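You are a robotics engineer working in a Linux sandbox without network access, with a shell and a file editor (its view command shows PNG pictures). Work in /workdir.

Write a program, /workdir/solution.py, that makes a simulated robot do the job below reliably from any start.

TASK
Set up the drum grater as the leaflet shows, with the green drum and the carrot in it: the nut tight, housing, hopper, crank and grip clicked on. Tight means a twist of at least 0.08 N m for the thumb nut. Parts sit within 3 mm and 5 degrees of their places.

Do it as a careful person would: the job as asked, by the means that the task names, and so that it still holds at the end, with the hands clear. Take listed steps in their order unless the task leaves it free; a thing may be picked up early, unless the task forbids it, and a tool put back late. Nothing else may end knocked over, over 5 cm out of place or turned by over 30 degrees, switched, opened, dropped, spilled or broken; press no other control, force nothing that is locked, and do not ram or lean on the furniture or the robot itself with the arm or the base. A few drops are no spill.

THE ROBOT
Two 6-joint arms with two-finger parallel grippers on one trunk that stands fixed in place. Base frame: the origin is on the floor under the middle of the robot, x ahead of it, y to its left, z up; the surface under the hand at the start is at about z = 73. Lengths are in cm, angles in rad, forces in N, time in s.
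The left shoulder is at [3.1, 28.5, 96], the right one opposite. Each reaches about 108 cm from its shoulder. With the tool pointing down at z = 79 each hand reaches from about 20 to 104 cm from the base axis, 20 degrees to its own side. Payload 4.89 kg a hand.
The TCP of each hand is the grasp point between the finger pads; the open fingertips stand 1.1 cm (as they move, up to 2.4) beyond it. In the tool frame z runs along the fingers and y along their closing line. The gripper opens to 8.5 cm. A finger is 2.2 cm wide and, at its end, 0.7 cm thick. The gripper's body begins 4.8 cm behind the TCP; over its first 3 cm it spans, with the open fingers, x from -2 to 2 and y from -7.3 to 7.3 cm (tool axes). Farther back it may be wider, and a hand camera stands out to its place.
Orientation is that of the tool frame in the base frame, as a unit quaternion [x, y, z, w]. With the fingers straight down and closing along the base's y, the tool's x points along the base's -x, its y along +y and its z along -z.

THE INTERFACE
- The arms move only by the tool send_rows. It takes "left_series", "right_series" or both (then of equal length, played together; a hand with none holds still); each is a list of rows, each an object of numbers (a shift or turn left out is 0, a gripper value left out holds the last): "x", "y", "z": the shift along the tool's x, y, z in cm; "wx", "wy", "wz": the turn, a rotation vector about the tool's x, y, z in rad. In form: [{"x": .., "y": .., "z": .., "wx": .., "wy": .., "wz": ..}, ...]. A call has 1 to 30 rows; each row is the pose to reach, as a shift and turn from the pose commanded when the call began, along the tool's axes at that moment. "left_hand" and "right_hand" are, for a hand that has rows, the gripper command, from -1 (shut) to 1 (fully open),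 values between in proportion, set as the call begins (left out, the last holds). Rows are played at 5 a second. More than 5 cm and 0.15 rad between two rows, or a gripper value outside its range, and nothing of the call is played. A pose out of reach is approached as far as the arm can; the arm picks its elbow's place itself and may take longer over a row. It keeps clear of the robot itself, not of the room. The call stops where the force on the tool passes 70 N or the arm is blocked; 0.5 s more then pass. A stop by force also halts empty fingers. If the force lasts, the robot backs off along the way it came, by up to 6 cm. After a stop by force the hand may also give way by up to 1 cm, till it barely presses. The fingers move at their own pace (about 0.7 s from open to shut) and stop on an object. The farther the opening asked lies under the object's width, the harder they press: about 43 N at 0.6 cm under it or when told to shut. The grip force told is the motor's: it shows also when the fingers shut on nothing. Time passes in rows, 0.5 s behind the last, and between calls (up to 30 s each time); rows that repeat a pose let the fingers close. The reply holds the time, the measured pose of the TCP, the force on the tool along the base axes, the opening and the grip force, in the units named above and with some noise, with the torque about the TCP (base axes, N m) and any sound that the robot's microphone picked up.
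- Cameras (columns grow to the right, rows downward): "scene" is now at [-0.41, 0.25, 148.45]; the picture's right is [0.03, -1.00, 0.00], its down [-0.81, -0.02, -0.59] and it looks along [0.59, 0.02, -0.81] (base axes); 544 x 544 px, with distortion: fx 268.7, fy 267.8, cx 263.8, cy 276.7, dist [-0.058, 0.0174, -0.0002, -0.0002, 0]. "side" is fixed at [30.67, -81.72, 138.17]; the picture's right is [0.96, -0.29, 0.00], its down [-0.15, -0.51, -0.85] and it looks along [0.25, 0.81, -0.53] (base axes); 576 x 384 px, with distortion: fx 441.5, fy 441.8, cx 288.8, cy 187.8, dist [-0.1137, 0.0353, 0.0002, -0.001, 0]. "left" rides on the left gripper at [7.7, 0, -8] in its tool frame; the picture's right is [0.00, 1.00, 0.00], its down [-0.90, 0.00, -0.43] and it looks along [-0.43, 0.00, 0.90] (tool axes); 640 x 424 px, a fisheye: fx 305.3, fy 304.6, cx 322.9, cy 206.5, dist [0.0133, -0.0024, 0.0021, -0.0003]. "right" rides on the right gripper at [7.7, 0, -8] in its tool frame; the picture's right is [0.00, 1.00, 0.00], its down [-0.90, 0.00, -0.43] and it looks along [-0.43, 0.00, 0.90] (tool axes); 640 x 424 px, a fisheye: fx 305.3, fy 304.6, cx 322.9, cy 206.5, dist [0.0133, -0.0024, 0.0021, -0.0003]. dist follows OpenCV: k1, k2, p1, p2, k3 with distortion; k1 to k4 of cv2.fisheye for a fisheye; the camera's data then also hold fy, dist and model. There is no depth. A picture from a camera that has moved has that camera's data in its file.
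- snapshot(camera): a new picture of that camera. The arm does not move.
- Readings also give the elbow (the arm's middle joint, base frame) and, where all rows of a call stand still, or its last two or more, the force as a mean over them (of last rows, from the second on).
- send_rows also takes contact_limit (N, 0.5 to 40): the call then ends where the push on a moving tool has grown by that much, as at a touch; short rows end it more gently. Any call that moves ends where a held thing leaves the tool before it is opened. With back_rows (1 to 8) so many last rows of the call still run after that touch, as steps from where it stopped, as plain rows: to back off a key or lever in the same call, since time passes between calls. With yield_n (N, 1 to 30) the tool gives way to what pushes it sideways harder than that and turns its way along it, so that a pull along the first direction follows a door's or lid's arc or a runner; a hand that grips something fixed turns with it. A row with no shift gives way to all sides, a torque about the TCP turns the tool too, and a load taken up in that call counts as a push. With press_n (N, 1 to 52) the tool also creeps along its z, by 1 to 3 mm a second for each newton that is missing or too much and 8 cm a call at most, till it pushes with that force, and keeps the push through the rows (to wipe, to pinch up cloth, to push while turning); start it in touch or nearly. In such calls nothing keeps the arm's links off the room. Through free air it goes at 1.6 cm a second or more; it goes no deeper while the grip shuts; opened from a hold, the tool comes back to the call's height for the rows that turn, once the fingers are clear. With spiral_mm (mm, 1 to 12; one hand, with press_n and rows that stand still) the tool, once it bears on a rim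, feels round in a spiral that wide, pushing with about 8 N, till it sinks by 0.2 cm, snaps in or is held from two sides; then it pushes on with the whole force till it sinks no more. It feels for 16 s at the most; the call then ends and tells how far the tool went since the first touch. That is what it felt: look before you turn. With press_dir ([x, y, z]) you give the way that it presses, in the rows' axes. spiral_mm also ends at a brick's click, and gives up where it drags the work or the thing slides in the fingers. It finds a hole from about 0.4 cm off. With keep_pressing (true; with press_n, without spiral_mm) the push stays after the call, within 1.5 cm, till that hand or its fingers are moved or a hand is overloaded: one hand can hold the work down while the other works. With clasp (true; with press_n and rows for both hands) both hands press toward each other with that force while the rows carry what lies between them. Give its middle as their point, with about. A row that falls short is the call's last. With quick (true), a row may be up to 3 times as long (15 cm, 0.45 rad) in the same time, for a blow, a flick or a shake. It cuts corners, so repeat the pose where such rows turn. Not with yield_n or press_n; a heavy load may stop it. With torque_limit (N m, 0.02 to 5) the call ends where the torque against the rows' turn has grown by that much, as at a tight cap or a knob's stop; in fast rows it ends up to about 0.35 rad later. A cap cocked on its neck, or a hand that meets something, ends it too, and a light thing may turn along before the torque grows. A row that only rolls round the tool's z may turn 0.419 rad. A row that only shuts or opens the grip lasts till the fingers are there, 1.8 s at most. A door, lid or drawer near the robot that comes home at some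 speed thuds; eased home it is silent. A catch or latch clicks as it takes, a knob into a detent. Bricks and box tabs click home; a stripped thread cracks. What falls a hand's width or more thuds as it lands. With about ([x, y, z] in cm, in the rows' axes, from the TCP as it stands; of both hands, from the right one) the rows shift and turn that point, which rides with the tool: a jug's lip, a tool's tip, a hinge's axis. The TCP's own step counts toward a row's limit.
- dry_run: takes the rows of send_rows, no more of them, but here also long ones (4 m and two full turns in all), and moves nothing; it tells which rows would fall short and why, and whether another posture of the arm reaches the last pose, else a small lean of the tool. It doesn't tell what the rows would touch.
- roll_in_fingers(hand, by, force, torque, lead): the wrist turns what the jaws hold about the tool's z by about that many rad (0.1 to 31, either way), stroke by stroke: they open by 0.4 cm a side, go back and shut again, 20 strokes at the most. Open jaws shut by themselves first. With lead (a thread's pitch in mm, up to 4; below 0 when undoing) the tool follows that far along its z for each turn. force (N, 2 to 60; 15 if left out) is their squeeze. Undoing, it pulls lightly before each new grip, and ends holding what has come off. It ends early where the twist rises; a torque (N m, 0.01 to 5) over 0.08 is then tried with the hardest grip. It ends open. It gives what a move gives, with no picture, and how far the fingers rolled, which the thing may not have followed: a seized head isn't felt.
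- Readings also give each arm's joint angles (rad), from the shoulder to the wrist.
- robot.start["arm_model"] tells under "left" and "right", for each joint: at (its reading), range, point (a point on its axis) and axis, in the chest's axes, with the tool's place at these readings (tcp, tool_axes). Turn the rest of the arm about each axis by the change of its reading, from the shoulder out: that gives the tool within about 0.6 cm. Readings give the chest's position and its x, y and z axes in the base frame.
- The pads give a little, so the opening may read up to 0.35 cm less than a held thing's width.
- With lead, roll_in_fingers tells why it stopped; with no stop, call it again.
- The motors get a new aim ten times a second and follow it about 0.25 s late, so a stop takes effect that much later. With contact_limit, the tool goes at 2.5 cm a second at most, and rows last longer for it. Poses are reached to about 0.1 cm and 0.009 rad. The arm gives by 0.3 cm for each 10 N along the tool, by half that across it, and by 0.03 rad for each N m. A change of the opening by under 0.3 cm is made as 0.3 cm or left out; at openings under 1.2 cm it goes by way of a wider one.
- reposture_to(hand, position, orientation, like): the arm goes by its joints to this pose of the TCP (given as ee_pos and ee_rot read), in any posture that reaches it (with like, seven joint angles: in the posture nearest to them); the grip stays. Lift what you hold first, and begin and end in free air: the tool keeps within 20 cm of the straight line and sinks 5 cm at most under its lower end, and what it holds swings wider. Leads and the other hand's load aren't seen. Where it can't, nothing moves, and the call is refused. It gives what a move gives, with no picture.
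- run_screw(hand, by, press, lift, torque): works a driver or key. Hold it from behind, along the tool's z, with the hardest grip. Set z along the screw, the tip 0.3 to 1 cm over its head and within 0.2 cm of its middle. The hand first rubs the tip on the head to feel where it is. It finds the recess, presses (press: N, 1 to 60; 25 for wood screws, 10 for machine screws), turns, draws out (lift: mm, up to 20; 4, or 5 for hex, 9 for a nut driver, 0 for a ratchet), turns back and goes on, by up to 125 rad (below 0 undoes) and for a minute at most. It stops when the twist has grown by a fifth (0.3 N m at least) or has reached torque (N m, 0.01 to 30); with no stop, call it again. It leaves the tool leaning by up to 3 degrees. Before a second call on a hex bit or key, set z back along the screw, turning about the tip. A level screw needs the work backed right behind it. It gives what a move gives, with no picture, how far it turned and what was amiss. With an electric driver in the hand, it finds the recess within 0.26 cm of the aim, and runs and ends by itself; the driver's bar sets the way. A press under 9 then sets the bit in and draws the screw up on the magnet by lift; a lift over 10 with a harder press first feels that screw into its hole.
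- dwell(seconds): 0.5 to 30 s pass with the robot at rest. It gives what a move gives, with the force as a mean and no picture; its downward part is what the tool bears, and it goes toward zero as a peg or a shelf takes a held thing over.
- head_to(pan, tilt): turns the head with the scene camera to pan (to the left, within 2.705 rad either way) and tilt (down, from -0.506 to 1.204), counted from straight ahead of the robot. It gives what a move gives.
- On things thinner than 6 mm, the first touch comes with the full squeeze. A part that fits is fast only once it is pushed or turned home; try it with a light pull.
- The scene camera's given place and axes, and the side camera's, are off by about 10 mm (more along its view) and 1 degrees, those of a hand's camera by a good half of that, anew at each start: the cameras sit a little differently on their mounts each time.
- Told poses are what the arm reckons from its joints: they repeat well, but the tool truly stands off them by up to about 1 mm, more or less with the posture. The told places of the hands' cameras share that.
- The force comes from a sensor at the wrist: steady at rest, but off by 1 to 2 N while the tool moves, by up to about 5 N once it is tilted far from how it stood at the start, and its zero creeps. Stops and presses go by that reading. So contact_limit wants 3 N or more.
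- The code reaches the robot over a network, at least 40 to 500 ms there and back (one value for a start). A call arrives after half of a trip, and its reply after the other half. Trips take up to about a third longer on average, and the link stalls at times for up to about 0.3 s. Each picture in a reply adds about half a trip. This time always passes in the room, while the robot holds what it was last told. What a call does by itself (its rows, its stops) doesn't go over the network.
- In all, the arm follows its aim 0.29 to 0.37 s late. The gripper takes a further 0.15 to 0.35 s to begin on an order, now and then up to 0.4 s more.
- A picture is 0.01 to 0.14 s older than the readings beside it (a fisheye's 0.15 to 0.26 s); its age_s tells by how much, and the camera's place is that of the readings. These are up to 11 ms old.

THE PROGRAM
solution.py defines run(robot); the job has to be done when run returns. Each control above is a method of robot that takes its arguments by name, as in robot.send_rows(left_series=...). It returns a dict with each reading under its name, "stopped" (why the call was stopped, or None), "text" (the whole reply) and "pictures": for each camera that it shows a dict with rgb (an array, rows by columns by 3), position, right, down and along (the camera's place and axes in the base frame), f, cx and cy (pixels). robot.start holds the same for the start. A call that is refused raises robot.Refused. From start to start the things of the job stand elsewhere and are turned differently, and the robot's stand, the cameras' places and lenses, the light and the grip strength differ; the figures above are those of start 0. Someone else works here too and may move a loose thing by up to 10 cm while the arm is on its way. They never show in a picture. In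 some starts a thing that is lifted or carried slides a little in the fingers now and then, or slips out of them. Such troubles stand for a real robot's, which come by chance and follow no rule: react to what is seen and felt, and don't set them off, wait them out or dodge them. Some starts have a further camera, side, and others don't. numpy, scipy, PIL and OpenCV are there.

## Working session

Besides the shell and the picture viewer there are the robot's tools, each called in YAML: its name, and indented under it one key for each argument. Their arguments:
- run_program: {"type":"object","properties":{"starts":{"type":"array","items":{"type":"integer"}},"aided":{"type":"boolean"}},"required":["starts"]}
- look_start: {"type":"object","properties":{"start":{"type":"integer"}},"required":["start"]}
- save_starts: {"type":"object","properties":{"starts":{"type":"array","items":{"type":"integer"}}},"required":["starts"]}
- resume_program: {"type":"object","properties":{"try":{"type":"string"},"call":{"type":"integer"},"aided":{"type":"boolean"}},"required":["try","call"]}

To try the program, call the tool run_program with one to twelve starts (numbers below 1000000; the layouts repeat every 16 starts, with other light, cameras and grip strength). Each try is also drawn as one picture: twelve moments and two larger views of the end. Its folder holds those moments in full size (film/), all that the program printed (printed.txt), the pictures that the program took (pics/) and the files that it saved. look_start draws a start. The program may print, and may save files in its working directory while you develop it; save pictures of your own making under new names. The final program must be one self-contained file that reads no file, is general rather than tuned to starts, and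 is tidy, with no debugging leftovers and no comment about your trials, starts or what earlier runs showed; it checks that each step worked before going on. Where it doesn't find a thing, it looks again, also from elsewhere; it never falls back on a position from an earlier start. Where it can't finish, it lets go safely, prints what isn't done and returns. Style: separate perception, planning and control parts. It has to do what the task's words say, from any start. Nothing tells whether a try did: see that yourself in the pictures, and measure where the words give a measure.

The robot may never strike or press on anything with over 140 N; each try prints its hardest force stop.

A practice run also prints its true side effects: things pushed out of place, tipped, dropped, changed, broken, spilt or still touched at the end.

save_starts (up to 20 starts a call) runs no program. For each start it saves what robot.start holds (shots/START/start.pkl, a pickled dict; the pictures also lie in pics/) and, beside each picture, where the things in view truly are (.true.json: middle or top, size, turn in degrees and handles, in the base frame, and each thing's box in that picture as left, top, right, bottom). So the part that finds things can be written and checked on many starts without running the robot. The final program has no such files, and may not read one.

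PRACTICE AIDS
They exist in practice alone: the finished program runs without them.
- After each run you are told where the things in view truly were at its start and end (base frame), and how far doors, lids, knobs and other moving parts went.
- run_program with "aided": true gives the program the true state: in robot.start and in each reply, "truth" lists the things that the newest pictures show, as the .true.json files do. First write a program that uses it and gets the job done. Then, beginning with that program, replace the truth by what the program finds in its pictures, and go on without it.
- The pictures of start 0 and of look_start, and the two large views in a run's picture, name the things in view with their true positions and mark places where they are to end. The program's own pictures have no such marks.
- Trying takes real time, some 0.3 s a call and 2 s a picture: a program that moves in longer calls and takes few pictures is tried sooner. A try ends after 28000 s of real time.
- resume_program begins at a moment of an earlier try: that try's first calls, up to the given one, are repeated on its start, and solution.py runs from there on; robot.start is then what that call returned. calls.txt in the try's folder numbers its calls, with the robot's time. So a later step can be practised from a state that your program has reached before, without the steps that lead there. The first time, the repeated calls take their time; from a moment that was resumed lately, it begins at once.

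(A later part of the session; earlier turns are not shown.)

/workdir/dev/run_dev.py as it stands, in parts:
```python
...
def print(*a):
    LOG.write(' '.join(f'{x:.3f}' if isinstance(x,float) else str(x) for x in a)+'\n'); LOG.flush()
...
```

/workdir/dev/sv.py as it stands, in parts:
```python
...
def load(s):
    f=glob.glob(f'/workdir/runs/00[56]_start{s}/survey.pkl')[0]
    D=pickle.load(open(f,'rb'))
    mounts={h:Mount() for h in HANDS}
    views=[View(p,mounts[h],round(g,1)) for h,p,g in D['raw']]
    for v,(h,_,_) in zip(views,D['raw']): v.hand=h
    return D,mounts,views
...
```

```bash
cd /workdir; cat src/90_job.py dev/run_dev.py dev/mk.sh dev/build.sh dev/log.sh dev/sub.py dev/lib.py dev/t7.py dev/sv.py
```

```text
# ---------------------------------------------------------------- job

ATTEMPTS = 10


class Job:
    """Works through the leaflet."""

    def __init__(self, robot, world=None):
        self.world = world or World(robot.start)
        self.body = Body(robot, self.world)
        self.scout = Scout(self.body)
        self.handler = Handler(self.body, self.scout)
        self.fitter = Fitter(self.body, self.scout, self.handler)

    def prepare(self):
        self.scout.find_stand()
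        self.scout.survey()
        self.scout.take_stock()

    def step(self, name):
        """Does one of the leaflet's steps, and sees that it leaves the housing clicked on."""
        world = self.world
        for attempt in range(ATTEMPTS):
            try:
                if attempt:
                    self.recover(name, attempt)
                if name not in world.fitted:
                    self.secure_housing()
                    self.fitter.fit(name)
                return self.secure_housing()
            except Setback as setback:
                print(f'{name}: {setback}')
        raise Setback(f'the {name} could not be fitted')

    def secure_housing(self):
        if self.body.popped and 'housing' in self.world.fitted and not any(self.world.held.values()):
            self.fitter.refit_housing()

    def recover(self, name, attempt):
        """Sorts out what became of a part after a setback."""
        world, handler = self.world, self.handler
        hand = world.holder(name)
        if hand:
            self.body.rest(hand, 3)
            if handler.has_lost(hand):
                handler.note_loss(hand)
            elif attempt % 2 == 0:
                handler.put_aside(hand)

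    def finish(self):
        """Lets go of everything safely and takes the hands clear."""
        handler = self.handler
        for action in [functools.partial(self.empty, hand) for hand in HANDS] + [handler.release_drum] + [
                functools.partial(self.body.park, hand) for hand in HANDS]:
            try:
                action()
            except Setback as setback:
                print(f'while clearing away: {setback}')

    def empty(self, hand):
        if self.world.held[hand] and not self.handler.has_lost(hand):
            self.handler.put_aside(hand)
        self.world.held[hand] = None


def run(robot):
    job = Job(robot)
    try:
        job.prepare()
        for name in SEATS:
            job.step(name)
    except Setback as setback:
        print(f'Stopped: {setback}.')
    job.finish()
    missing = [name for name in SEATS if name not in job.world.fitted]
    print('Not done: ' + ', '.join(missing) + '.' if missing else 'The grater is set up.')


# ---- development harness
import pickle,time,os,sys,traceback
from PIL import Image
np.set_printoptions(precision=3,suppress=True,linewidth=200)
LOG=open('log.txt','w'); _print=print; IMS=[]
def print(*a):
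    LOG.write(' '.join(f'{x:.3f}' if isinstance(x,float) else str(x) for x in a)+'\n'); LOG.flush()
def overlay(view,items,sz=240,pad=20):
    tr=[Trace(s,T,view,3,b) for s,T,b in items]
    px=np.concatenate([t.pixels for t in tr])
    if len(px)==0: return np.zeros((sz,sz,3),np.uint8)
    centre=(px.min(0)+px.max(0))/2; half=(px.max(0)-px.min(0)).max()/2+pad
    k=sz/(2*half); M=np.array([[k,0,sz/2-k*centre[0]],[0,k,sz/2-k*centre[1]]])
    im=cv2.warpAffine(view.rgb,M,(sz,sz),flags=cv2.INTER_CUBIC)
    for t in tr:
        g,f=t.match(1.0)
        for p,q in zip(t.pixels@M[:,:2].T+M[:,2],f):
            cv2.circle(im,(int(p[0]*16),int(p[1]*16)),14,(0,255,0) if q>.25 else (0,90,255),-1,cv2.LINE_AA,4)
    return im[::-1,::-1].copy()
class Proxy:
    def __init__(s,robot): s.r=robot; s.n=0; s.start=robot.start; s.Refused=robot.Refused; s.raw=[]
    def __getattr__(s,k):
        f=getattr(s.r,k)
        def call(**kw):
            if time.time()-T0>CAP: raise TimeoutError('cap')
            r=f(**kw); s.n+=1
            if k=='snapshot':
                s.raw.append((s.n,kw['camera'],r['pictures'][kw['camera']],W.gaps.get(kw['camera']))); print(f'  #{s.n} pic',kw['camera']); return r
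            h='right' if ('right_series' in kw or kw.get('hand')=='right') else 'left'
            opts={a:(np.round(b,2) if not isinstance(b,(str,bool)) else b) for a,b in kw.items() if 'series' not in a}
            R=W.stand[:3,:3] if 'stand' in W.poses else np.eye(3)
            rows=len(kw.get(h+'_series',[]))
            known={'t','stopped','text','pictures','chest position','chest axes','head pan, tilt','truth'}
            extra={a:b for a,b in r.items() if a not in known and not a.startswith(('left','right','stopped'))}
            print(f'  #{s.n} t{r["t"]:.0f} {k if k!="send_rows" else ""} {h[0]}{rows}',' '.join(f'{a}={b}' for a,b in opts.items()),'F',np.round(np.array(r[h+'_force'])@R,1),'M',np.round(np.array(r[h+'_wrist_torque'])@R,2),'gap',r[h+'_finger_gap'],'P',carry(inverse(W.board),np.array(r[h+'_ee_pos'])).round(2) if len(opts) and 'stand' in W.poses else '',('LF %s %s LP %s'%(np.round(np.array(r['left_force'])@R,1),np.round(np.array(r['left_wrist_torque'])@R,2),carry(inverse(W.board),np.array(r['left_ee_pos'])).round(2))) if W.steadying and len(opts) else '',(r['stopped'] or '').replace('the force on the tool changed by as much as was asked','TOUCH').split('; the commanded')[0],extra or '')
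            if os.path.exists('/workdir/dev/TEXT') and ('spiral_mm' in opts or k!='send_rows'): print('     ',[l for l in r['text'].split('\n') if not l.startswith(('left','right','chest','head','t:'))])
            return r
        return call
def hook(cls,name,after):
    f=getattr(cls,name)
    def g(self,*a,**k):
        before={n:W.where(n) for n in list(W.poses)+[h[0] for h in W.held.values() if h]}
        r=f(self,*a,**k); after(r,before,*a,**k); return r
    setattr(cls,name,g)
def show(label,name,views,before,q=None,pic=True):
    T=W.where(name); B=nearest_twin(name,before[name],T) if name in before else T; R=W.stand[:3,:3]
    d=offset(B,T,SHAPES[name].centre); bl=in_the_way(W.blockers(name),views,T[:3,3],SHAPES[name].radius+3)
    print(f' {label} {name} im{len(IMS)} q','%.2f'%(quality(SHAPES[name],T,views,bl) if q is None else q),'moved',(d[:3]@R).round(2),(d[3:]@R/DEG).round(1),'at',carry(inverse(W.board),T[:3,3]).round(2))
    for v in views if pic else []:
        im=overlay(v,[(SHAPES[name],T,bl)]); cv2.putText(im,f'{len(IMS)} {label} {name}',(3,14),0,.5,(255,255,0),1,cv2.LINE_AA); IMS.append(im)
hook(Scout,'examine',lambda r,b,hand,name:show('examine',name,r,b))
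hook(Scout,'confirm',lambda r,b,name,views:show('confirm',name,views[-1:],b))
hook(Scout,'measure_held',lambda r,b,hand,views:show('held',W.held[hand][0],views,b,r))
hook(Scout,'measure_fitted',lambda r,b,name,views,sh,tu:show('fitted' if sh!=0.3 else 'seated',name,views[-1:] if sh!=0.3 else views,b,r,pic=sh==0.3 or name==CUR.get('base')))
hook(Scout,'measure_stand',lambda r,b,views:show('stand','stand',views[-1:],b,r,pic=CUR.get('base')=='stand'))
hook(Scout,'seated',lambda r,b,name,views:print(' SEATED',name,r,np.round(SEATS[name].miss(W,W.poses[name])*np.array([1,1,1/DEG]),2) if name in W.poses else 'lost'))
hook(Fitter,'advance',lambda r,b,hand,name,beyond:print(' advanced',name,'short',JOB.fitter.short_of(name)))
hook(Fitter,'slide_in',lambda r,b,hand,name:print(' slid in',name,r,'short',JOB.fitter.short_of(name)))
hook(Fitter,'click',lambda r,b,hand,name:print(' CLICK',name,r,JOB.body.sounds,'short',JOB.fitter.short_of(name)))
hook(Fitter,'screw_on',lambda r,b,hold,begun:print(' SCREWED',r,JOB.body.sounds,'short',JOB.fitter.short_of('nut')))
hook(Handler,'hand_over',lambda r,b,giver:print(' HANDED OVER by',giver))
hook(Scout,'hunt',lambda r,b,name:print(' HUNTED',name,carry(inverse(W.board),W.poses[name][:3,3]),W.poses[name][2,:3]))
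hook(Scout,'review',lambda r,b,name,views:r and print(' REVIEW moved'))
hook(Handler,'pick',lambda r,b,name,hold,views:print(' picked',name,hold.hand,'tilt',hold.grasp.tilt,'w',hold.grasp.width,'open',hold.opening))
CUR={}; CAP=2600
def finish(proxy,body):
    pickle.dump(dict(raw=proxy.raw,mounts={h:m.error for h,m in body.mounts.items()}),open('raw.pkl','wb'))
    for k in range(0,len(IMS),40):
        ims=IMS[k:k+40]; S=np.zeros((240*-(-len(ims)//8),1920,3),np.uint8)
        for i,m in enumerate(ims): S[i//8*240:i//8*240+240,i%8*240:i%8*240+240]=m
        Image.fromarray(S).save(f'ov{k//40}.png')
def world_state(w): return dict(w.__dict__,arms={h:a.__dict__ for h,a in w.arms.items()})
def checkpoint(tag,proxy,body):
    print(f'== {tag} after call {proxy.n} real {time.time()-T0:.0f} cpu {time.process_time():.0f}')
    pickle.dump(dict(world=world_state(W),mounts={h:m.error for h,m in body.mounts.items()},n=proxy.n),open(f'ck_{tag}.pkl','wb'))
def restore(path,proxy):
    D=pickle.load(open(path,'rb')); w=World.__new__(World); w.__dict__.update(D['world']); arms={}
    for h,d in w.arms.items(): arms[h]=Arm.__new__(Arm); arms[h].__dict__.update(d)
    w.arms=arms
    if 'board' not in w.__dict__:
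        w.board=w.stand; w.level=w.board[2,3]; w.fitted=['stand','bowl','housing','drum']; w.poses['drum']=w.where('drum'); w.held['left']=None; w.steadying=True
    job=Job(proxy,w); proxy.n=D['n']
    for h in HANDS: job.body.mounts[h].error=D['mounts'][h]
    return job
_step=Job.step
def step(self,name):
    CUR['base']=SEATS[name].base; checkpoint(name,self.body.robot,self.body); _step(self,name)
Job.step=step
_init=Job.__init__
def init(self,robot,world=None):
    global W,JOB
    _init(self,robot,world); W=self.world; JOB=self
Job.__init__=init
_run=run
def run(robot):
    global T0
    proxy=Proxy(robot); T0=time.time()
    try:
        if not TODO: _run(proxy)
        else:
            job=restore(RESUME,proxy) if RESUME else Job(proxy)
            if not RESUME: job.prepare()
            for name in TODO: job.step(name)
        checkpoint('end',proxy,JOB.body)
    except Exception:
        print(traceback.format_exc()); _print(traceback.format_exc()[-400:])
    finally:
        finish(proxy,JOB.body); _print('real',round(time.time()-T0),'cpu',round(time.process_time()))
#!/bin/bash
# usage: mk.sh "bowl housing" [resume checkpoint]
cd /workdir; echo "TODO='$1'.split(); RESUME='$2'" > /tmp/cfg.py; shift; shift; dev/build.sh dev/run_dev.py /tmp/cfg.py "$@"
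#!/bin/bash
# usage: build.sh [extra file appended]
cd /workdir; cat src/[0-9]*.py > solution.py; for f in "$@"; do cat $f >> solution.py; done; python3 -m py_compile solution.py
#!/bin/bash
# short log of a run: everything but plain calls
grep -v " pic \(right\|left\)" /workdir/runs/$1/log.txt | awk '/^  #/{ if ($0 ~ /heard|TOUCH|stopped|press_n/) print substr($0,1,215); next} {print substr($0,1,170)}' | sed 's/stopped in row//; s/ hand)/)/; s/press_dir=\[[^]]*\]//; s/contact_limit/cl/; s/  */ /g'
def sub(p,*pairs):
    p='/workdir/'+p; s=open(p).read()
    for a,b in pairs:
        assert a in s,(p,a)
        s=s.replace(a,b)
    open(p,'w').write(s)
def between(p,a,b,new):
    p='/workdir/'+p; s=open(p).read(); i=s.index(a); j=s.index(b,i) if b else len(s)
    open(p,'w').write(s[:i]+new+s[j:])
import glob,pickle,sys,json,time,os
for _f in sorted(glob.glob('/workdir/src/[0-9]*.py')):
    if _f.split('/')[-1][:2]<=os.environ.get('UPTO','99'): exec(compile(open(_f).read(),_f,'exec'))
from PIL import Image
np.set_printoptions(precision=3,suppress=True,linewidth=200)
def overlay(view,items,sz=380,pad=12,centre=None,half=None):
    tr=[Trace(s,T,view,3) for s,T in items]
    px=np.concatenate([t.pixels for t in tr])
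    if centre is None:
        if len(px)==0: return np.zeros((sz,sz,3),np.uint8)
        centre=(px.min(0)+px.max(0))/2; half=(px.max(0)-px.min(0)).max()/2+pad
    k=sz/(2*half)
    M=np.array([[k,0,sz/2-k*centre[0]],[0,k,sz/2-k*centre[1]]])
    im=cv2.warpAffine(view.rgb,M,(sz,sz),flags=cv2.INTER_CUBIC)
    for t in tr:
        g,f=t.match(1.0)
        for p,q in zip(t.pixels@M[:,:2].T+M[:,2],f):
            cv2.circle(im,(int(p[0]*16),int(p[1]*16)),18,(0,255,0) if q>.25 else (0,90,255),-1,cv2.LINE_AA,4)
    return im[::-1,::-1].copy()
def sheet(ims,path,cols=5):
    h,w=ims[0].shape[:2]; rows=-(-len(ims)//cols)
    W=np.zeros((rows*h,cols*w,3),np.uint8)
    for i,m in enumerate(ims): W[i//cols*h:i//cols*h+h,i%cols*w:i%cols*w+w]=m
    Image.fromarray(W).save(path)
exec(open('/workdir/dev/sv.py').read())
def desc(p):
    if p[1] is None: return 'NONE'
    h=p[1]; to=p[2] if isinstance(p[2],str) else 'down(up%s)'%np.round(p[2].part[2,:3],1)
    return f'c{p[0]:.1f} {h.hand[0]}{h.grasp.tilt}w{h.grasp.width:.1f}>{to}'
def full(w,n):
    """follows a plan to the seat"""
    out=[]; T=w.poses[n]; st=w.steadying; t=time.time(); h=None
    for k in range(4):
        p=plan_transfer(w,n)
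        if p[0]>9 and w.steadying:
            w.steadying=False; p=plan_transfer(w,n); out.append('(free)')
        out.append(desc(p))
        if p[1] is None: break
        if p[2]=='seat': h=p[1]; break
        if p[2]=='other hand':
            c,show,h=plan_handover(w,n,p[1].hand,p[1].grasp); out.append(f'{h.hand[0]}{h.grasp.tilt}w{h.grasp.width:.1f} o{h.opening:.1f} c{c:.1f} ang{angle_between(show.tool[:3,2],h.tool[:3,2])/DEG:.0f}'); break
        w.poses[n]=p[2].part
    w.steadying=st
    if h: h=seat_site(Space(w,h.hand,[n],making_way=True),n,[h.grasp]).best()
    if h and n=='nut': out.append(str(np.round(free_turn(Space(w,'right',['nut']),shift(-SEATS[n].way(w))@h.tool,SEATS[n].way(w),SEATS[n].home(w)[:3,3],h.opening),1)))
    w.poses[n]=T
    return ' '.join(out)+f' {time.time()-t:.0f}s',h
def staged(s,upto=None,quiet=False):
    w,mounts,views=loadcal(s); w.poses=pickle.load(open(f'dev/inv{s}.pkl','rb'))
    w.poses['pot']=w.stand@shift(48,29,-1.2)
    for h in HANDS: w.joints[h]=w.arms[h].solve(PARKED[h])[0]; w.tools[h]=PARKED[h]
    out=[]
    for n in SEATS:
        if n=='hopper': w.steadying=False
        if n==upto: return w
        if n=='drum' or not quiet:
            d,h=full(w,n); out.append(f'{n} {d}')
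        if n=='drum':
            w.steadying=True; w.tools['left']=h.tool; w.joints['left']=w.arms['left'].solve(h.tool)[0]; w.gaps['left']=5.7
        w.poses[n]=SEATS[n].home(w); w.fitted.append(n)
    print(s,' | '.join(out),flush=True)
if __name__=='__main__':
    for s in map(int,sys.argv[1:]): staged(s)
exec(open('/workdir/dev/lib.py').read())
def truth(s):
    T={}
    for f in glob.glob(f'/workdir/shots/{s%16}/pics/*.true.json'):
        for t in json.load(open(f))['things']: T[t['name']]=t
    return T
NAMES={'bowl':'catch bowl','drum':'green grating drum','spare drum':'yellow grating drum','bush':'white bush','carrot':'carrot piece','pusher':'wooden pusher','housing':'grater housing','crank':'grater crank','nut':'thumb nut','grip':'black crank grip','hopper':'grater hopper','stand':'grater stand','leaflet':'grater leaflet','pot':'stock pot'}
def load(s):
    f=glob.glob(f'/workdir/runs/00[56]_start{s}/survey.pkl')[0]
    D=pickle.load(open(f,'rb'))
    mounts={h:Mount() for h in HANDS}
    views=[View(p,mounts[h],round(g,1)) for h,p,g in D['raw']]
    for v,(h,_,_) in zip(views,D['raw']): v.hand=h
    return D,mounts,views
def loadcal(s):
    D,mounts,views=load(s)
    T,err=pickle.load(open(f'/workdir/dev/cal{s}.pkl','rb'))
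    for h in mounts: mounts[h].error=err[h]
    for v in views: v.balance(board_points(T))
    w=World(D['start']); w.board=w.poses['stand']=T; w.level=T[2,3]
    for h in HANDS: w.joints[h]=np.array(D['start'][h+'_joint angles'])[[0,1,3,4,5,6]]; w.gaps[h]=8.5
    return w,mounts,views
def loadrun(run,ck='end'):
    R=pickle.load(open(f'/workdir/runs/{run}/raw.pkl','rb')); D=pickle.load(open(f'/workdir/runs/{run}/ck_{ck}.pkl','rb'))
    w=World.__new__(World); w.__dict__.update(D['world']); arms={}
    for h,d in w.arms.items(): arms[h]=Arm.__new__(Arm); arms[h].__dict__.update(d)
    w.arms=arms; mounts={h:Mount() for h in HANDS}
    for h in HANDS: mounts[h].error=R['mounts'][h]
    V={}
    for n,h,p,g in R['raw']:
        V[n]=View(p,mounts[h],round(g,1)); V[n].balance(board_points(w.stand))
    return w,V
def rel(A,B):
    D=inverse(A)@B; return D[:3,3], (rotation_vector(D)/DEG).round(1)
```

```bash
cd /workdir; ls runs; dev/log.sh 014_start17 | grep -v "fitted housing\|stand stand" | cut -c1-200 | sed -n '/== crank/,$p' | head -230
```

```text
002_start1
003_start1
004_start1
005_start0
005_start5
006_start1
006_start11
006_start12
006_start13
006_start14
006_start15
006_start2
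006_start3
006_start4
006_start6
006_start8
007_start1
007_start3
008_start3
009_start3
010_start3
011_start3
012_start3
013_start17
013_start18
014_start17
014_start18
== crank after call 192 real 469 cpu 56
 examine crank im53 q 0.65 moved [ 0.01 -0.03 -0.04] [0.4 0.3 0. ] at [23.01 -4.51 0.75]
 confirm crank im55 q 0.83 moved [-0. 0. -0.01] [ 0. -0. -0.] at [23.01 -4.51 0.74]
 held crank im56 q 0.67 moved [-0.01 -0.02 0. ] [-0.1 0.1 0.1] at [23.01 -4.53 4.76]
 picked crank right tilt 15 w 1.960 open 4.160
 #204 t434 l4 press_n=4 F [-3.1 0.4 0.6] M [-0.05 0.04 -0.11] gap 5.640 P [-5.85 0.12 12.68] LF [-3.1 0.4 0.6] [-0.05 0.04 -0.11] LP [-5.85 0.12 12.68] 
 #205 t437 r19 F [ 2.8 0.6 -0.6] M [-0.1 0.38 -0.06] gap 0.000 P 10 (right): the held thing left the tool 
crank: 10 (right): the held thing left the tool; the commanded pose is now the measured one
 HUNTED crank [12.205 -8.588 1.024] [-0.071 0.994 0.078]
 examine crank im57 q 0.62 moved [-0.01 0.07 -0.16] [ 4.8 -1.7 -0.7] at [12.22 -8.5 0.98]
 confirm crank im59 q 0.57 moved [-0. -0.03 0.02] [ 0.5 -0.1 -0.1] at [12.22 -8.53 1.02]
 held crank im60 q 0.47 moved [-0.02 -0.02 0.01] [0.1 0.1 0. ] at [12.2 -8.55 5.02]
 picked crank left tilt 0 w 0.700 open 2.100
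crank: the crank cannot reach its seat as it is held
 held crank im61 q 0.55 moved [ 0.06 -0.05 0.05] [ 0.2 -0.1 -0.3] at [-22.09 0.87 5.86]
 examine crank im62 q 0.62 moved [-0.05 0.02 -0.34] [-3.3 -3.8 -0.4] at [-22.19 1.04 1.07]
 confirm crank im64 q 0.70 moved [-0.03 -0. 0.12] [ 2.3 -0.2 0.6] at [-22.19 1.04 1.07]
 held crank im65 q 0.67 moved [-0.05 -0.06 -0.01] [ 0. 0.2 -0.5] at [-22.3 0.95 5.07]
 picked crank left tilt 0 w 0.700 open 2.900
 held crank im66 q 0.69 moved [ 0.24 0.1 -0.14] [ 1. -1.8 -0.3] at [ -2.04 -16.35 21.37]
 held crank im68 q 0.61 moved [ 0.01 -0.01 -0.01] [-0. 0.2 -0.2] at [ -2.01 -16.35 21.3 ]
 HANDED OVER by left
 fitted drum im70 q 0.33 moved [-0.01 -0.02 -0.06] [ 0.7 0.2 -0.2] at [-5.64 0.01 12.18]
 #267 t564 l4 press_n=4 F [-5.3 0.4 1.2] M [-0.05 0.04 -0.13] gap 5.640 P [-5.79 0.06 12.7 ] LF [-5.3 0.4 1.2] [-0.05 0.04 -0.13] LP [-5.79 0.06 12.7 ] 
 held crank im71 q 0.52 moved [-0.06 0.02 -0.16] [ 0.1 3.8 -0.2] at [12.29 0.04 12.03]
 fitted drum im72 q 0.32 moved [-0.02 0.01 0.08] [ 0.6 -0. 0.1] at [-5.56 -0.01 12.24]
 held crank im73 q 0.55 moved [ 0.01 0.02 -0.01] [ 0.1 -0. -0. ] at [ 9.26 -0.11 12.28]
 fitted drum im74 q 0.38 moved [ 0.01 -0. -0.02] [-0.3 0.1 0. ] at [-5.5 0.01 12.27]
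 #275 t582 r18 cl=5 F [5. 1.2 1.6] M [-0.07 -0.13 0.21] gap 1.970 P [ 7.82 -0.03 12.44] LF [-0.4 0.4 0.5] [-0.07 0.01 0.01] LP [-5.78 0.04 12.71] 18 (right): TOUCH 
 advanced crank short 0.084
 slid in crank True short 0.084
 #276 t584 r7 press_n=26.0 clasp=True F [27.2 -0.4 1.1] M [-0.07 -0.05 0.16] gap 1.970 P [ 7.67 0.04 12.48] LF [-25.3 0. 2.6] [-0.07 0.2 -0.02] LP [-5.75 0.1 12.74] {'heard': 'snap'}
 #277 t586 r6 press_n=1.5 clasp=True F [ 1.7 2.4 -0.7] M [-0.08 -0.09 0.19] gap 1.970 P [ 7.71 -0.06 12.46] LF [-3.2 0.4 0.7] [-0.02 0.02 -0.2 ] LP [-5.74 0.02 12.75] 
 CLICK crank True snap short -0.025
 fitted drum im75 q 0.07 moved [0. 0. 0.] [0. 0. 0.] at [-5.64 0.02 12.21]
 seated crank im76 q 0.59 moved [-0.09 -0.03 -0.1 ] [ 0. -0.5 0.2] at [ 4.96 -0.05 12.09]
 SEATED crank True [0. 0.08 0.76]
== nut after call 283 real 791 cpu 72
 examine nut im78 q 0.69 moved [ 0.01 0.03 -0.02] [ 0.4 -0. -0. ] at [-3.26 15.43 -1.2 ]
 confirm nut im80 q 0.70 moved [-0.01 0. -0.01] [ 0. -0. -0.] at [-3.27 15.43 -1.21]
 held nut im81 q 0.50 moved [ 0.02 -0.02 -0.01] [-0. 0. 0.] at [-3.33 15.44 2.81]
 picked nut right tilt 15 w 2.840 open 5.040
 #295 t622 l4 press_n=4 F [-3.6 0.7 0.8] M [-0.07 0.13 -0.08] gap 5.640 P [-5.72 0.02 12.75] LF [-3.6 0.7 0.8] [-0.07 0.13 -0.08] LP [-5.72 0.02 12.75] 
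 held nut im82 q 0.62 moved [ 0.01 0.01 -0.03] [ 0. -0. 0.1] at [12.2 0.01 12.19]
 fitted drum im83 q 0.00 moved [0. 0. 0.] [0. 0. 0.] at [-5.61 -0.03 12.21]
 held nut im84 q 0.67 moved [ 0.15 -0.03 -0.02] [ 0. -1.1 1.9] at [ 9.33 -0.11 12.15]
 fitted drum im85 q 0.00 moved [0. 0. 0.] [0. 0. 0.] at [-5.61 -0.01 12.2 ]
 #302 t636 r7 cl=5 F [ 6.9 0.9 -1.1] M [-0.04 -0.07 0.02] gap 2.810 P [ 9.66 0.46 12.18] LF [-1.1 0.3 1.3] [-0.06 -0.06 -0.02] LP [-5.72 0.03 12.74] 7 (right): TOUCH 
 advanced nut short 0.785
 #304 t647 r25 press_n=5 F [3.1 3.1 1.6] M [-0.01 -0.15 0.08] gap 2.810 P [ 9.64 0.39 11.92] LF [ 0.9 -0.3 0.4] [-0.05 0.26 -0.14] LP [-5.71 0.02 12.74] 
 #305 t649 r4 press_n=1 F [0.6 4.4 2.5] M [-0.01 -0.14 0.06] gap 2.810 P [ 9.64 0.37 11.88] LF [ 1.6 -0.5 0.1] [-0.05 0.28 -0.18] LP [-5.71 0.01 12.74] 
 #306 t651 r10 cl=4 F [5.6 2.2 0.4] M [-0.02 -0.19 0.11] gap 2.810 P [ 9.64 0.37 11.88] LF [ 0.7 -0.2 0.1] [-0. 0.04 -0.03] LP [-5.71 0.02 12.74] 5 (right): TOUCH 
 #307 t652 r4 press_n=1 F [2.8 3.3 2.1] M [-0.02 -0.1 -0.05] gap 2.810 P [ 9.65 0.39 11.84] LF [ 1.1 -0.3 0.4] [-0.01 0.09 0.07] LP [-5.7 0.01 12.75] 
 #351 t768 r25 torque_limit=0.2 F [2.4 1.5 3. ] M [-0.27 -0.06 0.2 ] gap 2.710 P [ 9.12 -0.5 12.54] LF [0.9 0.5 0.2] [0.14 0.06 0.04] LP [-5.69 0.02 12.73] 4 (right): the torque grew by the 
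 SCREWED True short 0.247
 fitted drum im86 q 0.00 moved [0. 0. 0.] [0. 0. 0.] at [-5.61 -0.01 12.18]
 seated nut im87 q 0.79 moved [-0.19 -0.08 -0.12] [-0. -0. -0.3] at [ 6.25 -0.11 12.11]
 SEATED nut True [0.06 0.06 0.55]
== grip after call 361 real 1220 cpu 77
 examine grip im89 q 0.85 moved [-0. 0.02 0. ] [ 0.3 -1.2 -0.5] at [ 15.03 -21.29 0.92]
 confirm grip im91 q 0.82 moved [ 0.01 0.01 -0.02] [-0.5 2. 0.8] at [ 15.04 -21.31 0.97]
 held grip im92 q 0.66 moved [-0. -0.03 0.03] [-0. 0.2 0.1] at [ 15.03 -21.3 4.94]
 picked grip right tilt 60 w 2.140 open 4.340
 #373 t809 l4 press_n=4 F [-5.1 0.4 0.1] M [-0.01 0.06 -0.08] gap 5.640 P [-5.67 0.03 12.72] LF [-5.1 0.4 0.1] [-0.01 0.06 -0.08] LP [-5.67 0.03 12.72] 
 held grip im93 q 0.63 moved [ 0.11 -0.02 0.09] [-0. 0.9 0.4] at [12.94 0.18 5.89]
 fitted drum im94 q 0.00 moved [0. 0. 0.] [0. 0. 0.] at [-5.64 0.01 12.19]
 fitted crank im94 q 0.50 moved [-0.03 0.07 0.05] [0.4 0.7 0.3] at [ 4.97 0.01 12.16]
 held grip im95 q 0.50 moved [ 0.01 -0.02 -0.03] [-0. -0.1 0. ] at [9.78 0.35 5.73]
 fitted drum im96 q 0.00 moved [0. 0. 0.] [0. 0. 0.] at [-5.64 -0.02 12.19]
 fitted crank im96 q 0.49 moved [-0. 0.01 0.01] [ 0. 0. -0.] at [ 4.97 -0. 12.16]
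 #381 t823 r18 cl=5 F [ 2.1 -0.3 -0.4] M [-0.05 0.19 0.04] gap 2.280 P [8.86 0.3 7.48] LF [-0.5 0.1 0.1] [0.04 0.16 0.05] LP [-5.69 0.05 12.73] 16 (right): TOUCH 
 advanced grip short 0.311
 slid in grip True short 0.311
 #384 t829 r7 press_n=22.0 F [11.6 -0.1 -2.9] M [ 0.03 -0.01 0.01] gap 2.280 P [7.83 0.37 7.45] 
 #385 t831 r7 press_n=29.7 F [12.2 -0.1 -2. ] M [-0. -0.08 0.04] gap 2.280 P [6.14 0.35 7.46] 
 #386 t833 r6 press_n=1.5 F [ 3. 0.3 -1.6] M [-0.03 0.1 0.05] gap 2.280 P [6.28 0.34 7.55] 
 #389 t840 r4 press_n=1 F [ 2.1 -0. -1.1] M [-0.01 0.1 0.04] gap 2.280 P [6.34 0.33 7.53] 
 CLICK grip False short -2.212
 fitted drum im97 q 0.00 moved [0. 0. 0.] [0. 0. 0.] at [-5.64 -0.06 12.18]
 fitted crank im97 q 0.07 moved [0. 0. 0.] [-0. 0. 0.] at [ 4.97 -0. 12.15]
 seated grip im98 q 0.14 moved [0. 0. 0.] [0. 0. 0.] at [3.48 0.37 5.77]
 SEATED grip False lost
grip: the grip is not home
 #410 t885 l7 F [ 1.4 0.1 -0. ] M [-0.03 0.21 -0.02] gap 7.560 P {'heard': 'pop'}
grip: the grip is not to be seen
 #451 t968 l7 press_n=32.0 F [-0.4 -4.9 27. ] M [-0.18 0.22 0.13] gap 4.010 P [-0.41 0.04 19.07] {'heard': 'snap'}
 #452 t970 l6 press_n=1.5 F [ 0.3 -0.4 0.2] M [0.17 0.06 0.07] gap 4.010 P [-0.46 0.02 19.07] 
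 CLICK housing True snap short 0.001
 HUNTED grip [ 11.302 -24.703 -0.876] [0.888 0.042 0.458]
grip: the grip was moved
 HUNTED grip [-52.586 -12.082 -1.144] [0.054 0.087 0.995]
grip: the grip was moved
 HUNTED grip [ 29.368 -29.1 0.564] [ 0.997 -0.017 -0.073]
grip: the grip was moved
 HUNTED grip [ 27.993 -25.299 -0.219] [ 0.646 -0.083 0.759]
grip: the grip was moved
 HUNTED grip [-52.789 -17.589 0.012] [ 0.986 -0.002 0.165]
grip: the grip was moved
 HUNTED grip [-52.502 -11.934 -1.071] [0.051 0.078 0.996]
grip: the grip was moved
 HUNTED grip [-51.655 -12.166 -0.955] [ 0.714 -0.016 0.7 ]
grip: the grip was moved
 HUNTED grip [ 29.152 -27.629 -0.269] [0.889 0.037 0.456]
grip: the grip was moved
Stopped: the grip could not be fitted.
Not done: grip, hopper, carrot, pusher.
== end after call 761 real 2061 cpu 166
```

```bash
cd /workdir; dev/log.sh 014_start18 | grep -v "fitted housing\|stand stand" | cut -c1-215 | sed -n '/== housing/,/== nut/p' | head -120; grep -n "grasp_force" runs/014_start18/*.txt | head -3; ls runs/014_start18
```

```text
== housing after call 61 real 166 cpu 34
 examine housing im11 q 0.73 moved [-0.01 -0.05 0.09] [-0.2 -0.1 0.1] at [19.46 7.14 3.1 ]
 confirm housing im13 q 0.68 moved [-0. -0. -0.01] [ 0. 0.1 -0. ] at [19.46 7.13 3.09]
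 held housing im14 q 0.56 moved [0. 0.01 0.05] [ 0.5 -0.1 0. ] at [19.45 7.13 7.13]
 picked housing right tilt 105 w 3.960 open 6.160
 held housing im15 q 0.47 moved [ 0.06 -0.05 -0.1 ] [ 0.2 0.8 -0. ] at [ 1.13 -14.33 20.19]
 held housing im17 q 0.62 moved [ 0.4 -0.32 -0.35] [-0.5 0.7 -1.2] at [ 1.51 -14.69 19.75]
 HANDED OVER by right
 held housing im19 q 0.71 moved [-0.05 -0. -0.05] [-0.1 -0.1 0.1] at [-0.51 -0.03 19.09]
 held housing im21 q 0.70 moved [-0.01 0.01 -0. ] [0. 0. 0.] at [-0.5 0. 16.2]
 #94 t218 l18 cl=5 F [ 0.5 -0.1 -1.2] M [ 0.01 0.05 -0.01] gap 3.990 P [-0.63 -0.02 20.22] 18 (left): TOUCH 
 advanced housing short 0.109
 slid in housing True short 0.109
 #95 t220 l7 press_n=32.0 F [-3. -4.7 29.6] M [-0.33 0.16 -0.03] gap 3.990 P [-0.62 0.02 20.1 ] {'heard': 'snap'}
 #96 t222 l6 press_n=1.5 F [ 0.1 -0.6 -2.3] M [ 0.09 -0. -0.04] gap 3.990 P [-0.62 0.02 20.1 ] 
 CLICK housing True snap short -0.011
 seated housing im24 q 0.74 moved [ 0.01 -0.05 0.02] [-0. -0.1 -0.2] at [-0.45 -0.02 12.28]
 SEATED housing True [0.04 0.02 0.17]
== drum after call 103 real 267 cpu 40
 examine drum im26 q 0.73 moved [-0.01 -0.01 0.02] [2.7 0.1 0.4] at [-38.01 -6.48 3.95]
 confirm drum im28 q 0.74 moved [0. 0. 0.] [-0.4 0.2 -0.1] at [-38. -6.47 3.97]
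 held drum im29 q 0.70 moved [0.01 0.01 0.01] [-0. -0.1 0.1] at [-38.01 -6.47 7.94]
 picked drum left tilt 0 w 5.760 open 7.960
 held drum im30 q 0.75 moved [0.02 0. 0.02] [-0. 0. 0.1] at [-22.2 -0.09 12.24]
 held drum im32 q 0.72 moved [-0.01 0.01 -0.01] [-0. 0.2 0. ] at [-19.28 -0.08 12.22]
 #126 t293 l18 cl=5 F [-1.1 -0.4 0.1] M [0.03 0.07 0.02] gap 5.640 P [-5.95 0.01 12.83] 18 (left): TOUCH 
 advanced drum short 0.021
 slid in drum True short 0.021
 seated drum im36 q 0.41 moved [ 0.01 -0.02 -0.05] [0.2 0. 0.1] at [-5.68 -0.01 12.14]
 SEATED drum True [0.01 0.14 0.12]
== bush after call 130 real 324 cpu 44
 examine bush im38 q 0.83 moved [-0.01 -0.02 0.04] [-0.2 0.2 -0. ] at [ -6.27 -18.41 0.05]
 confirm bush im40 q 0.78 moved [-0.01 0. -0.01] [-0. 0. -0.] at [ -6.29 -18.41 0.04]
 held bush im41 q 0.63 moved [ 0.03 0. -0.01] [-0.1 0.1 0. ] at [ -6.28 -18.39 4.02]
 picked bush right tilt 15 w 3.180 open 5.380
 #142 t326 l4 press_n=4 F [-5.7 -2.2 1. ] M [ 0.1 0.05 -0.02] gap 5.640 P [-5.94 0.02 12.82] LF [-5.7 -2.2 1. ] [ 0.1 0.05 -0.02] LP [-5.94 0.02 12.82] 
 held bush im42 q 0.60 moved [-0.02 -0.01 -0.05] [-0. -0.1 0.1] at [12.09 -0.01 12.13]
 fitted drum im43 q 0.33 moved [ 0.01 -0.01 0.1 ] [0.4 0.2 0.2] at [-5.62 -0.02 12.26]
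 held bush im44 q 0.70 moved [ 0.01 -0.02 0.01] [-0. 0.1 -0. ] at [ 9.19 -0.01 12.22]
 fitted drum im45 q 0.10 moved [0. 0. 0.] [0. 0. 0.] at [-5.58 -0.03 12.26]
 #151 t346 r18 cl=5 F [-1.3 -0.7 2. ] M [-0.02 -0.19 0.03] gap 3.150 P [ 7.24 0.01 12.16] LF [-0.2 0.1 -0.3] [ 0. 0.07 -0.02] LP [-5.93 0.03 12.81] 15 (right): TOUCH 
 advanced bush short 0.430
 #152 t348 r4 press_n=7 F [ 1.8 -0.5 4.9] M [-0.03 -0.17 0.04] gap 3.150 P [ 6.99 0. 12.18] LF [ 0.4 -0.2 -0.2] [ 0.02 0.14 -0.04] LP [-5.94 0.02 12.81] 
 slid in bush True short 0.180
 fitted drum im46 q 0.39 moved [ 0.02 -0.02 -0.02] [ 0.4 -0.1 -0. ] at [-5.65 -0.03 12.19]
 seated bush im47 q 0.86 moved [ 0.06 0.03 -0.1 ] [0. 0.8 1. ] at [ 3.5 0.01 12.2 ]
 SEATED bush True [0.3 0.02 1.38]
== crank after call 158 real 415 cpu 49
 examine crank im49 q 0.64 moved [ 0.01 -0.02 0.08] [2.2 0.5 0. ] at [23.04 -4.5 0.86]
 confirm crank im51 q 0.82 moved [-0. -0.02 0.03] [-0. -0. 0.] at [23.04 -4.52 0.89]
 held crank im52 q 0.67 moved [ 0.01 -0.07 -0.02] [-0.2 0.3 -0.3] at [23.02 -4.56 4.81]
 picked crank right tilt 15 w 1.960 open 4.160
 #170 t384 l4 press_n=4 F [-5.4 -1.6 0.6] M [ 0. 0.06 -0.01] gap 5.640 P [-5.93 0.03 12.8 ] LF [-5.4 -1.6 0.6] [ 0. 0.06 -0.01] LP [-5.93 0.03 12.8 ] 
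 held crank im53 q 0.50 moved [ 0.01 0.07 -0.01] [ 0.5 -0.2 -0.2] at [12.23 0.05 12.2 ]
 fitted drum im54 q 0.00 moved [0. 0. 0.] [0. 0. 0.] at [-5.62 -0.03 12.19]
 held crank im55 q 0.53 moved [0.02 0.01 0.04] [ 0.1 -0.1 -0. ] at [ 9.14 -0.02 12.2 ]
 fitted drum im56 q 0.00 moved [0. 0. 0.] [0. 0. 0.] at [-5.57 -0.02 12.19]
 #178 t400 r18 cl=5 F [-1.4 -0.8 2.5] M [-0.03 -0.28 -0.02] gap 1.950 P [ 8.37 0.01 12.11] LF [-0.1 -0.8 0.2] [ 0.11 0.1 -0.01] LP [-5.92 0.04 12.8 ] 16 (right): TOUCH 
 advanced crank short 0.347
 slid in crank True short 0.347
 #179 t402 r7 press_n=26.0 clasp=True F [23. -1. 0.8] M [-0.05 -0.41 -0.09] gap 1.950 P [ 7.98 0.14 12.2 ] LF [-26.6 -2. 3.9] [ 0.13 0.22 -0.09] LP [-5.48 0.11 12.76] {'heard': 'pop, snap'}
 #180 t405 r7 press_n=35.1 clasp=True F [29.7 -0.9 0.2] M [-0.07 -0.39 -0.06] gap 1.950 P [ 7.68 0.14 12.18] LF [-41.1 -4.4 7.7] [ 0.14 0.21 -0.23] LP [-5.43 0.13 12.81] 
 #181 t407 r6 press_n=1.5 clasp=True F [-2.2 1.7 1.3] M [-0.03 -0.38 -0.14] gap 1.950 P [ 7.7 0.1 12.2] LF [-5.1 -0.4 2.7] [ 0.2 0.33 -0.02] LP [-5.41 0.09 12.82] 
 #182 t408 r10 cl=4 F [-1.5 -0.4 0.6] M [-0.02 -0.21 -0.04] gap 1.950 P [ 7.68 0.06 12.18] LF [-0.8 -0.4 1.3] [ 0.13 0.07 -0.01] LP [-5.41 0.08 12.82] 4 (right): TOUCH 
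 #183 t410 r4 press_n=1 F [ 3.4 -1.1 0.8] M [-0. -0.28 -0.13] gap 1.950 P [ 7.59 0.07 12.19] LF [-3.6 -0.9 0.4] [ 0.12 0.11 -0.02] LP [-5.51 0.08 12.81] {'heard': 'snap'}
 CLICK crank True pop, snapsnap short -0.433
 fitted drum im57 q 0.09 moved [0. 0. 0.] [0. 0. 0.] at [-5.58 -0.02 12.19]
 seated crank im58 q 0.65 moved [ 0.36 -0.09 -0.15] [-0.5 0.3 0.7] at [ 4.98 -0.01 12.12]
 SEATED crank True [-0.04 0.05 0.44]
 #199 t444 l7 press_n=32.0 F [-2.6 -1.2 29.9] M [-0.15 0.18 -0.09] gap 3.990 P [-0.44 0.05 19.46] 
 #200 t447 l7 press_n=43.2 F [-1. -1.4 33.5] M [-0.12 0.08 -0.08] gap 3.990 P [-0.34 0.07 17.68] 
 #201 t449 l6 press_n=1.5 F [2.4 3.5 2.9] M [ 0.26 -0.09 -0.07] gap 3.990 P [-0.35 0.07 17.68] 
 #202 t450 l10 cl=4 F [0.8 0.4 1.3] M [ 0.07 0.13 -0.03] gap 3.990 P [-0.35 0.07 17.68] 5 (left): TOUCH 
 #203 t452 l4 press_n=1 F [3.4 3.9 1. ] M [ 0.04 0.08 -0.02] gap 3.990 P [-0.35 0.07 17.68] 
 CLICK housing True short 0.001
== nut after call 205 real 576 cpu 52
calls.txt
ck_bowl.pkl
ck_bush.pkl
ck_crank.pkl
ck_drum.pkl
ck_end.pkl
ck_grip.pkl
ck_housing.pkl
ck_nut.pkl
film
film.png
log.txt
ov0.png
ov1.png
ov2.png
pics
printed.txt
raw.pkl
solution.py
```

```bash
cd /workdir; for r in 007_start1 007_start3 010_start3 012_start3 013_start18 014_start17 014_start18; do echo $r; grep -h "heard" runs/$r/log.txt | cut -c1-230; done
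```

```text
007_start1
  #101 t207  r8 press_n=32 press_dir=[-0.7  -0.01  0.71] F [-2.9 -1.9 25.8] M [-0.63 -0.28 -0.09] gap 4.000  {"right joints allow a turn about the tool's z of": [2.793, -3.316], 'heard': 'snap'}
      ["right joints allow a turn about the tool's z of: [2.793, -3.316]", 'heard: snap']
007_start3
  #84 t174  r8 press_n=32 press_dir=[0.7  0.   0.71] F [-0.4 -0.9 27.4] M [-0.59 -0.07  0.07] gap 4.000  {"right joints allow a turn about the tool's z of": [5.934, 0.0], 'heard': 'snap'}
      ["right joints allow a turn about the tool's z of: [5.934, 0.0]", 'heard: snap']
010_start3
  #176 t363  l4  F [-23.8  -1.1   8.7] M [0.02 0.11 0.  ] gap 5.640 P    {'heard': 'pop'}
  #325 t653  l4  F [-10.3   1.3   2.4] M [0.12 0.29 0.16] gap 5.640 P    {'heard': 'snap'}
  #369 t733  r4  F [ 0.  -1.1 20.3] M [ 0.   -0.23 -0.06] gap 5.800 P    {'heard': 'snap, snap'}
012_start3
  #165 t347  r7 press_n=26.0 clasp=True F [22.5 -3.4  1.2] M [ 0.08 -0.45 -0.2 ] gap 1.960 P [ 7.71 -0.01 12.44] LF [-27.3  -1.4   3. ] [0.08 0.19 0.02] LP [-5.68  0.08 12.81]  {'heard': 'snap'}
  #476 t837  r30 torque_limit=0.2 F [-1.8 -2.   2.4] M [ 0.   -0.41 -0.3 ] gap 2.720 P [ 8.55  0.05 12.13] LF [1.6 1.6 0.1] [ 0.07  0.2  -0.35] LP [-5.74  0.44 12.55] stopped in row 3 (right hand): the torque grew by the amount as
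  #477 t838  l3  F [1.5 1.2 0.4] M [ 0.09  0.16 -0.34] gap 5.640 P    {'heard': 'snap'}
  #486 t850  r30 torque_limit=0.2 F [-2.  -1.8  1.8] M [-0.02 -0.34 -0.31] gap 2.760 P [ 8.49  0.1  12.14] LF [2.  1.7 0.7] [ 0.1   0.22 -0.31] LP [-5.82  0.22 12.54] stopped in row 3 (right hand): the torque grew by the amount as
  #507 t883  l2 left_hand=0.76 F [2.3 2.5 0.7] M [-0.07  0.14 -0.27] gap 7.560 P [-5.85  0.1  12.57]   {'heard': 'snap'}
013_start18
  #101 t223  r7 press_n=32.0 press_dir=[0.5  0.01 0.87] F [-0.8  0.2 29.8] M [-0.21 -0.29  0.09] gap 3.990 P [-0.48  0.77 19.99]   {'heard': 'snap'}
  #147 t331  r30  F [-1.  -1.2  1.4] M [ 0.01 -0.27 -0.07] gap 0.000 P   stopped in row 27 (right hand): the held thing left the tool {'heard': 'thud'}
014_start17
  #129 t272  r7 press_n=32.0 press_dir=[-0.7  -0.02  0.71] F [ 1.4 -0.4 25.1] M [-0.68  0.1  -0.51] gap 4.010 P [-0.51  0.61 19.17]   {'heard': 'snap'}
  #276 t584  r7 press_n=26.0 clasp=True F [27.2 -0.4  1.1] M [-0.07 -0.05  0.16] gap 1.970 P [ 7.67  0.04 12.48] LF [-25.3   0.    2.6] [-0.07  0.2  -0.02] LP [-5.75  0.1  12.74]  {'heard': 'snap'}
  #410 t885  l7  F [ 1.4  0.1 -0. ] M [-0.03  0.21 -0.02] gap 7.560 P    {'heard': 'pop'}
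  #451 t968  l7 press_n=32.0 press_dir=[-0.  0.  1.] F [-0.4 -4.9 27. ] M [-0.18  0.22  0.13] gap 4.010 P [-0.41  0.04 19.07]   {'heard': 'snap'}
014_start18
  #95 t220  l7 press_n=32.0 press_dir=[-0.02 -0.01  1.  ] F [-3.  -4.7 29.6] M [-0.33  0.16 -0.03] gap 3.990 P [-0.62  0.02 20.1 ]   {'heard': 'snap'}
  #179 t402  r7 press_n=26.0 clasp=True F [23.  -1.   0.8] M [-0.05 -0.41 -0.09] gap 1.950 P [ 7.98  0.14 12.2 ] LF [-26.6  -2.    3.9] [ 0.13  0.22 -0.09] LP [-5.48  0.11 12.76]  {'heard': 'pop, snap'}
  #183 t410  r4 press_n=1 press_dir=[-0.27  0.    0.96] F [ 3.4 -1.1  0.8] M [-0.   -0.28 -0.13] gap 1.950 P [ 7.59  0.07 12.19] LF [-3.6 -0.9  0.4] [ 0.12  0.11 -0.02] LP [-5.51  0.08 12.81]  {'heard': 'snap'}
  #310 t704  r7 press_n=22.0 press_dir=[ 0.87 -0.    0.49] F [12.1 -0.5 -1. ] M [ 0.05 -0.26  0.03] gap 2.280 P [7.69 0.37 7.42]   {'heard': 'pop'}
  #329 t751  l7 press_n=32.0 press_dir=[-0.  0.  1.] F [ 1.  -7.4 29.4] M [-0.07  0.43  0.03] gap 3.990 P [-0.2   0.08 19.28]   {'heard': 'snap'}
  #452 t981  l14  F [ 0.9 -1.4  0.3] M [ 0.19  0.17 -0.03] gap 5.550 P    {'heard': 'pop'}
```

```bash
cd /workdir; for r in 014_start17 014_start18; do echo $r; grep -h " stand stand\|^== " runs/$r/log.txt | awk '{ if ($1=="==") printf "\n%s: ", $2; else printf "%s ", $5}'; echo; done; python3 - <<'E'
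import json,glob
for s in (0,1,5):
    for f in glob.glob(f'/workdir/shots/{s}/pics/*scene*.true.json'):
        for t in json.load(open(f))['things']: print(s,t['name'],{k:v for k,v in t.items() if k not in('name','box')})
    break
E
```

```text
014_start17

bowl: 0.65 0.59 0.61 
housing: 0.00 0.29 0.60 
drum: 0.00 0.57 0.58 
bush: 0.67 0.65 0.62 
crank: 0.61 0.66 0.62 0.62 
nut: 0.70 0.67 0.61 
grip: 0.36 0.21 0.24 
end: 
014_start18

bowl: 0.66 0.66 0.64 
housing: 0.70 0.73 0.70 
drum: 0.00 0.62 0.67 
bush: 0.66 0.66 0.68 
crank: 0.68 0.66 0.69 
nut: 0.67 0.72 0.71 0.71 
grip: 0.73 0.72 0.29 
end: 
0 catch bowl {'centre': [50.6, 2.4, 76.2], 'size': [9.0, 8.7, 4.0], 'yaw': -76.0, 'tilt': 0, 'foot_top_z': [74.2, 78.2]}
0 green grating drum {'centre': [59.9, 29.6, 78.2], 'size': [5.8, 5.7, 12.8], 'yaw': 115.0, 'tilt': 90, 'foot_top_z': [75.3, 81.1]}
0 white bush {'centre': [43.0, 13.4, 74.3], 'size': [3.2, 3.0, 1.6], 'yaw': -90.0, 'tilt': 57, 'foot_top_z': [72.6, 76.0]}
0 carrot piece {'centre': [78.4, 16.6, 76.0], 'size': [2.9, 2.9, 3.6], 'yaw': 140.0, 'tilt': 0, 'foot_top_z': [74.2, 77.8]}
0 wooden pusher {'centre': [85.4, 26.5, 74.6], 'size': [3.2, 3.2, 8.4], 'yaw': -107.0, 'tilt': 90, 'foot_top_z': [73.0, 76.2]}
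0 grater housing {'centre': [74.1, -22.9, 77.0], 'size': [8.5, 6.1, 13.5], 'yaw': 135.0, 'tilt': 97, 'foot_top_z': [73.1, 80.9]}
0 grater crank {'centre': [61.9, -28.1, 76.4], 'size': [8.2, 2.0, 2.8], 'yaw': -90.0, 'tilt': 0, 'foot_top_z': [75.0, 77.8]}
0 thumb nut {'centre': [53.7, 16.4, 75.1], 'size': [2.8, 2.8, 1.8], 'yaw': 59.0, 'tilt': 0, 'foot_top_z': [74.2, 76.0]}
0 black crank grip {'centre': [75.2, -36.8, 75.3], 'size': [2.3, 2.3, 3.5], 'yaw': 151.0, 'tilt': 88, 'foot_top_z': [74.1, 76.5]}
0 grater hopper {'centre': [54.4, -32.5, 76.0], 'size': [5.8, 5.8, 3.6], 'yaw': -125.0, 'tilt': 0, 'foot_top_z': [74.2, 77.8]}
0 yellow grating drum {'centre': [50.4, 29.6, 78.2], 'size': [5.8, 5.7, 12.8], 'yaw': 168.0, 'tilt': 90, 'foot_top_z': [75.3, 81.1]}
0 grey parts board {'centre': [61.9, 3.0, 74.9], 'size': [86.0, 36.0, 3.7], 'yaw': -90.0, 'tilt': 0, 'foot_top_z': [73.0, 76.7]}
0 grater stand {'centre': [66.4, 2.5, 78.6], 'size': [18.0, 11.0, 8.9], 'yaw': -90.0, 'tilt': 0, 'foot_top_z': [74.2, 83.1]}
```

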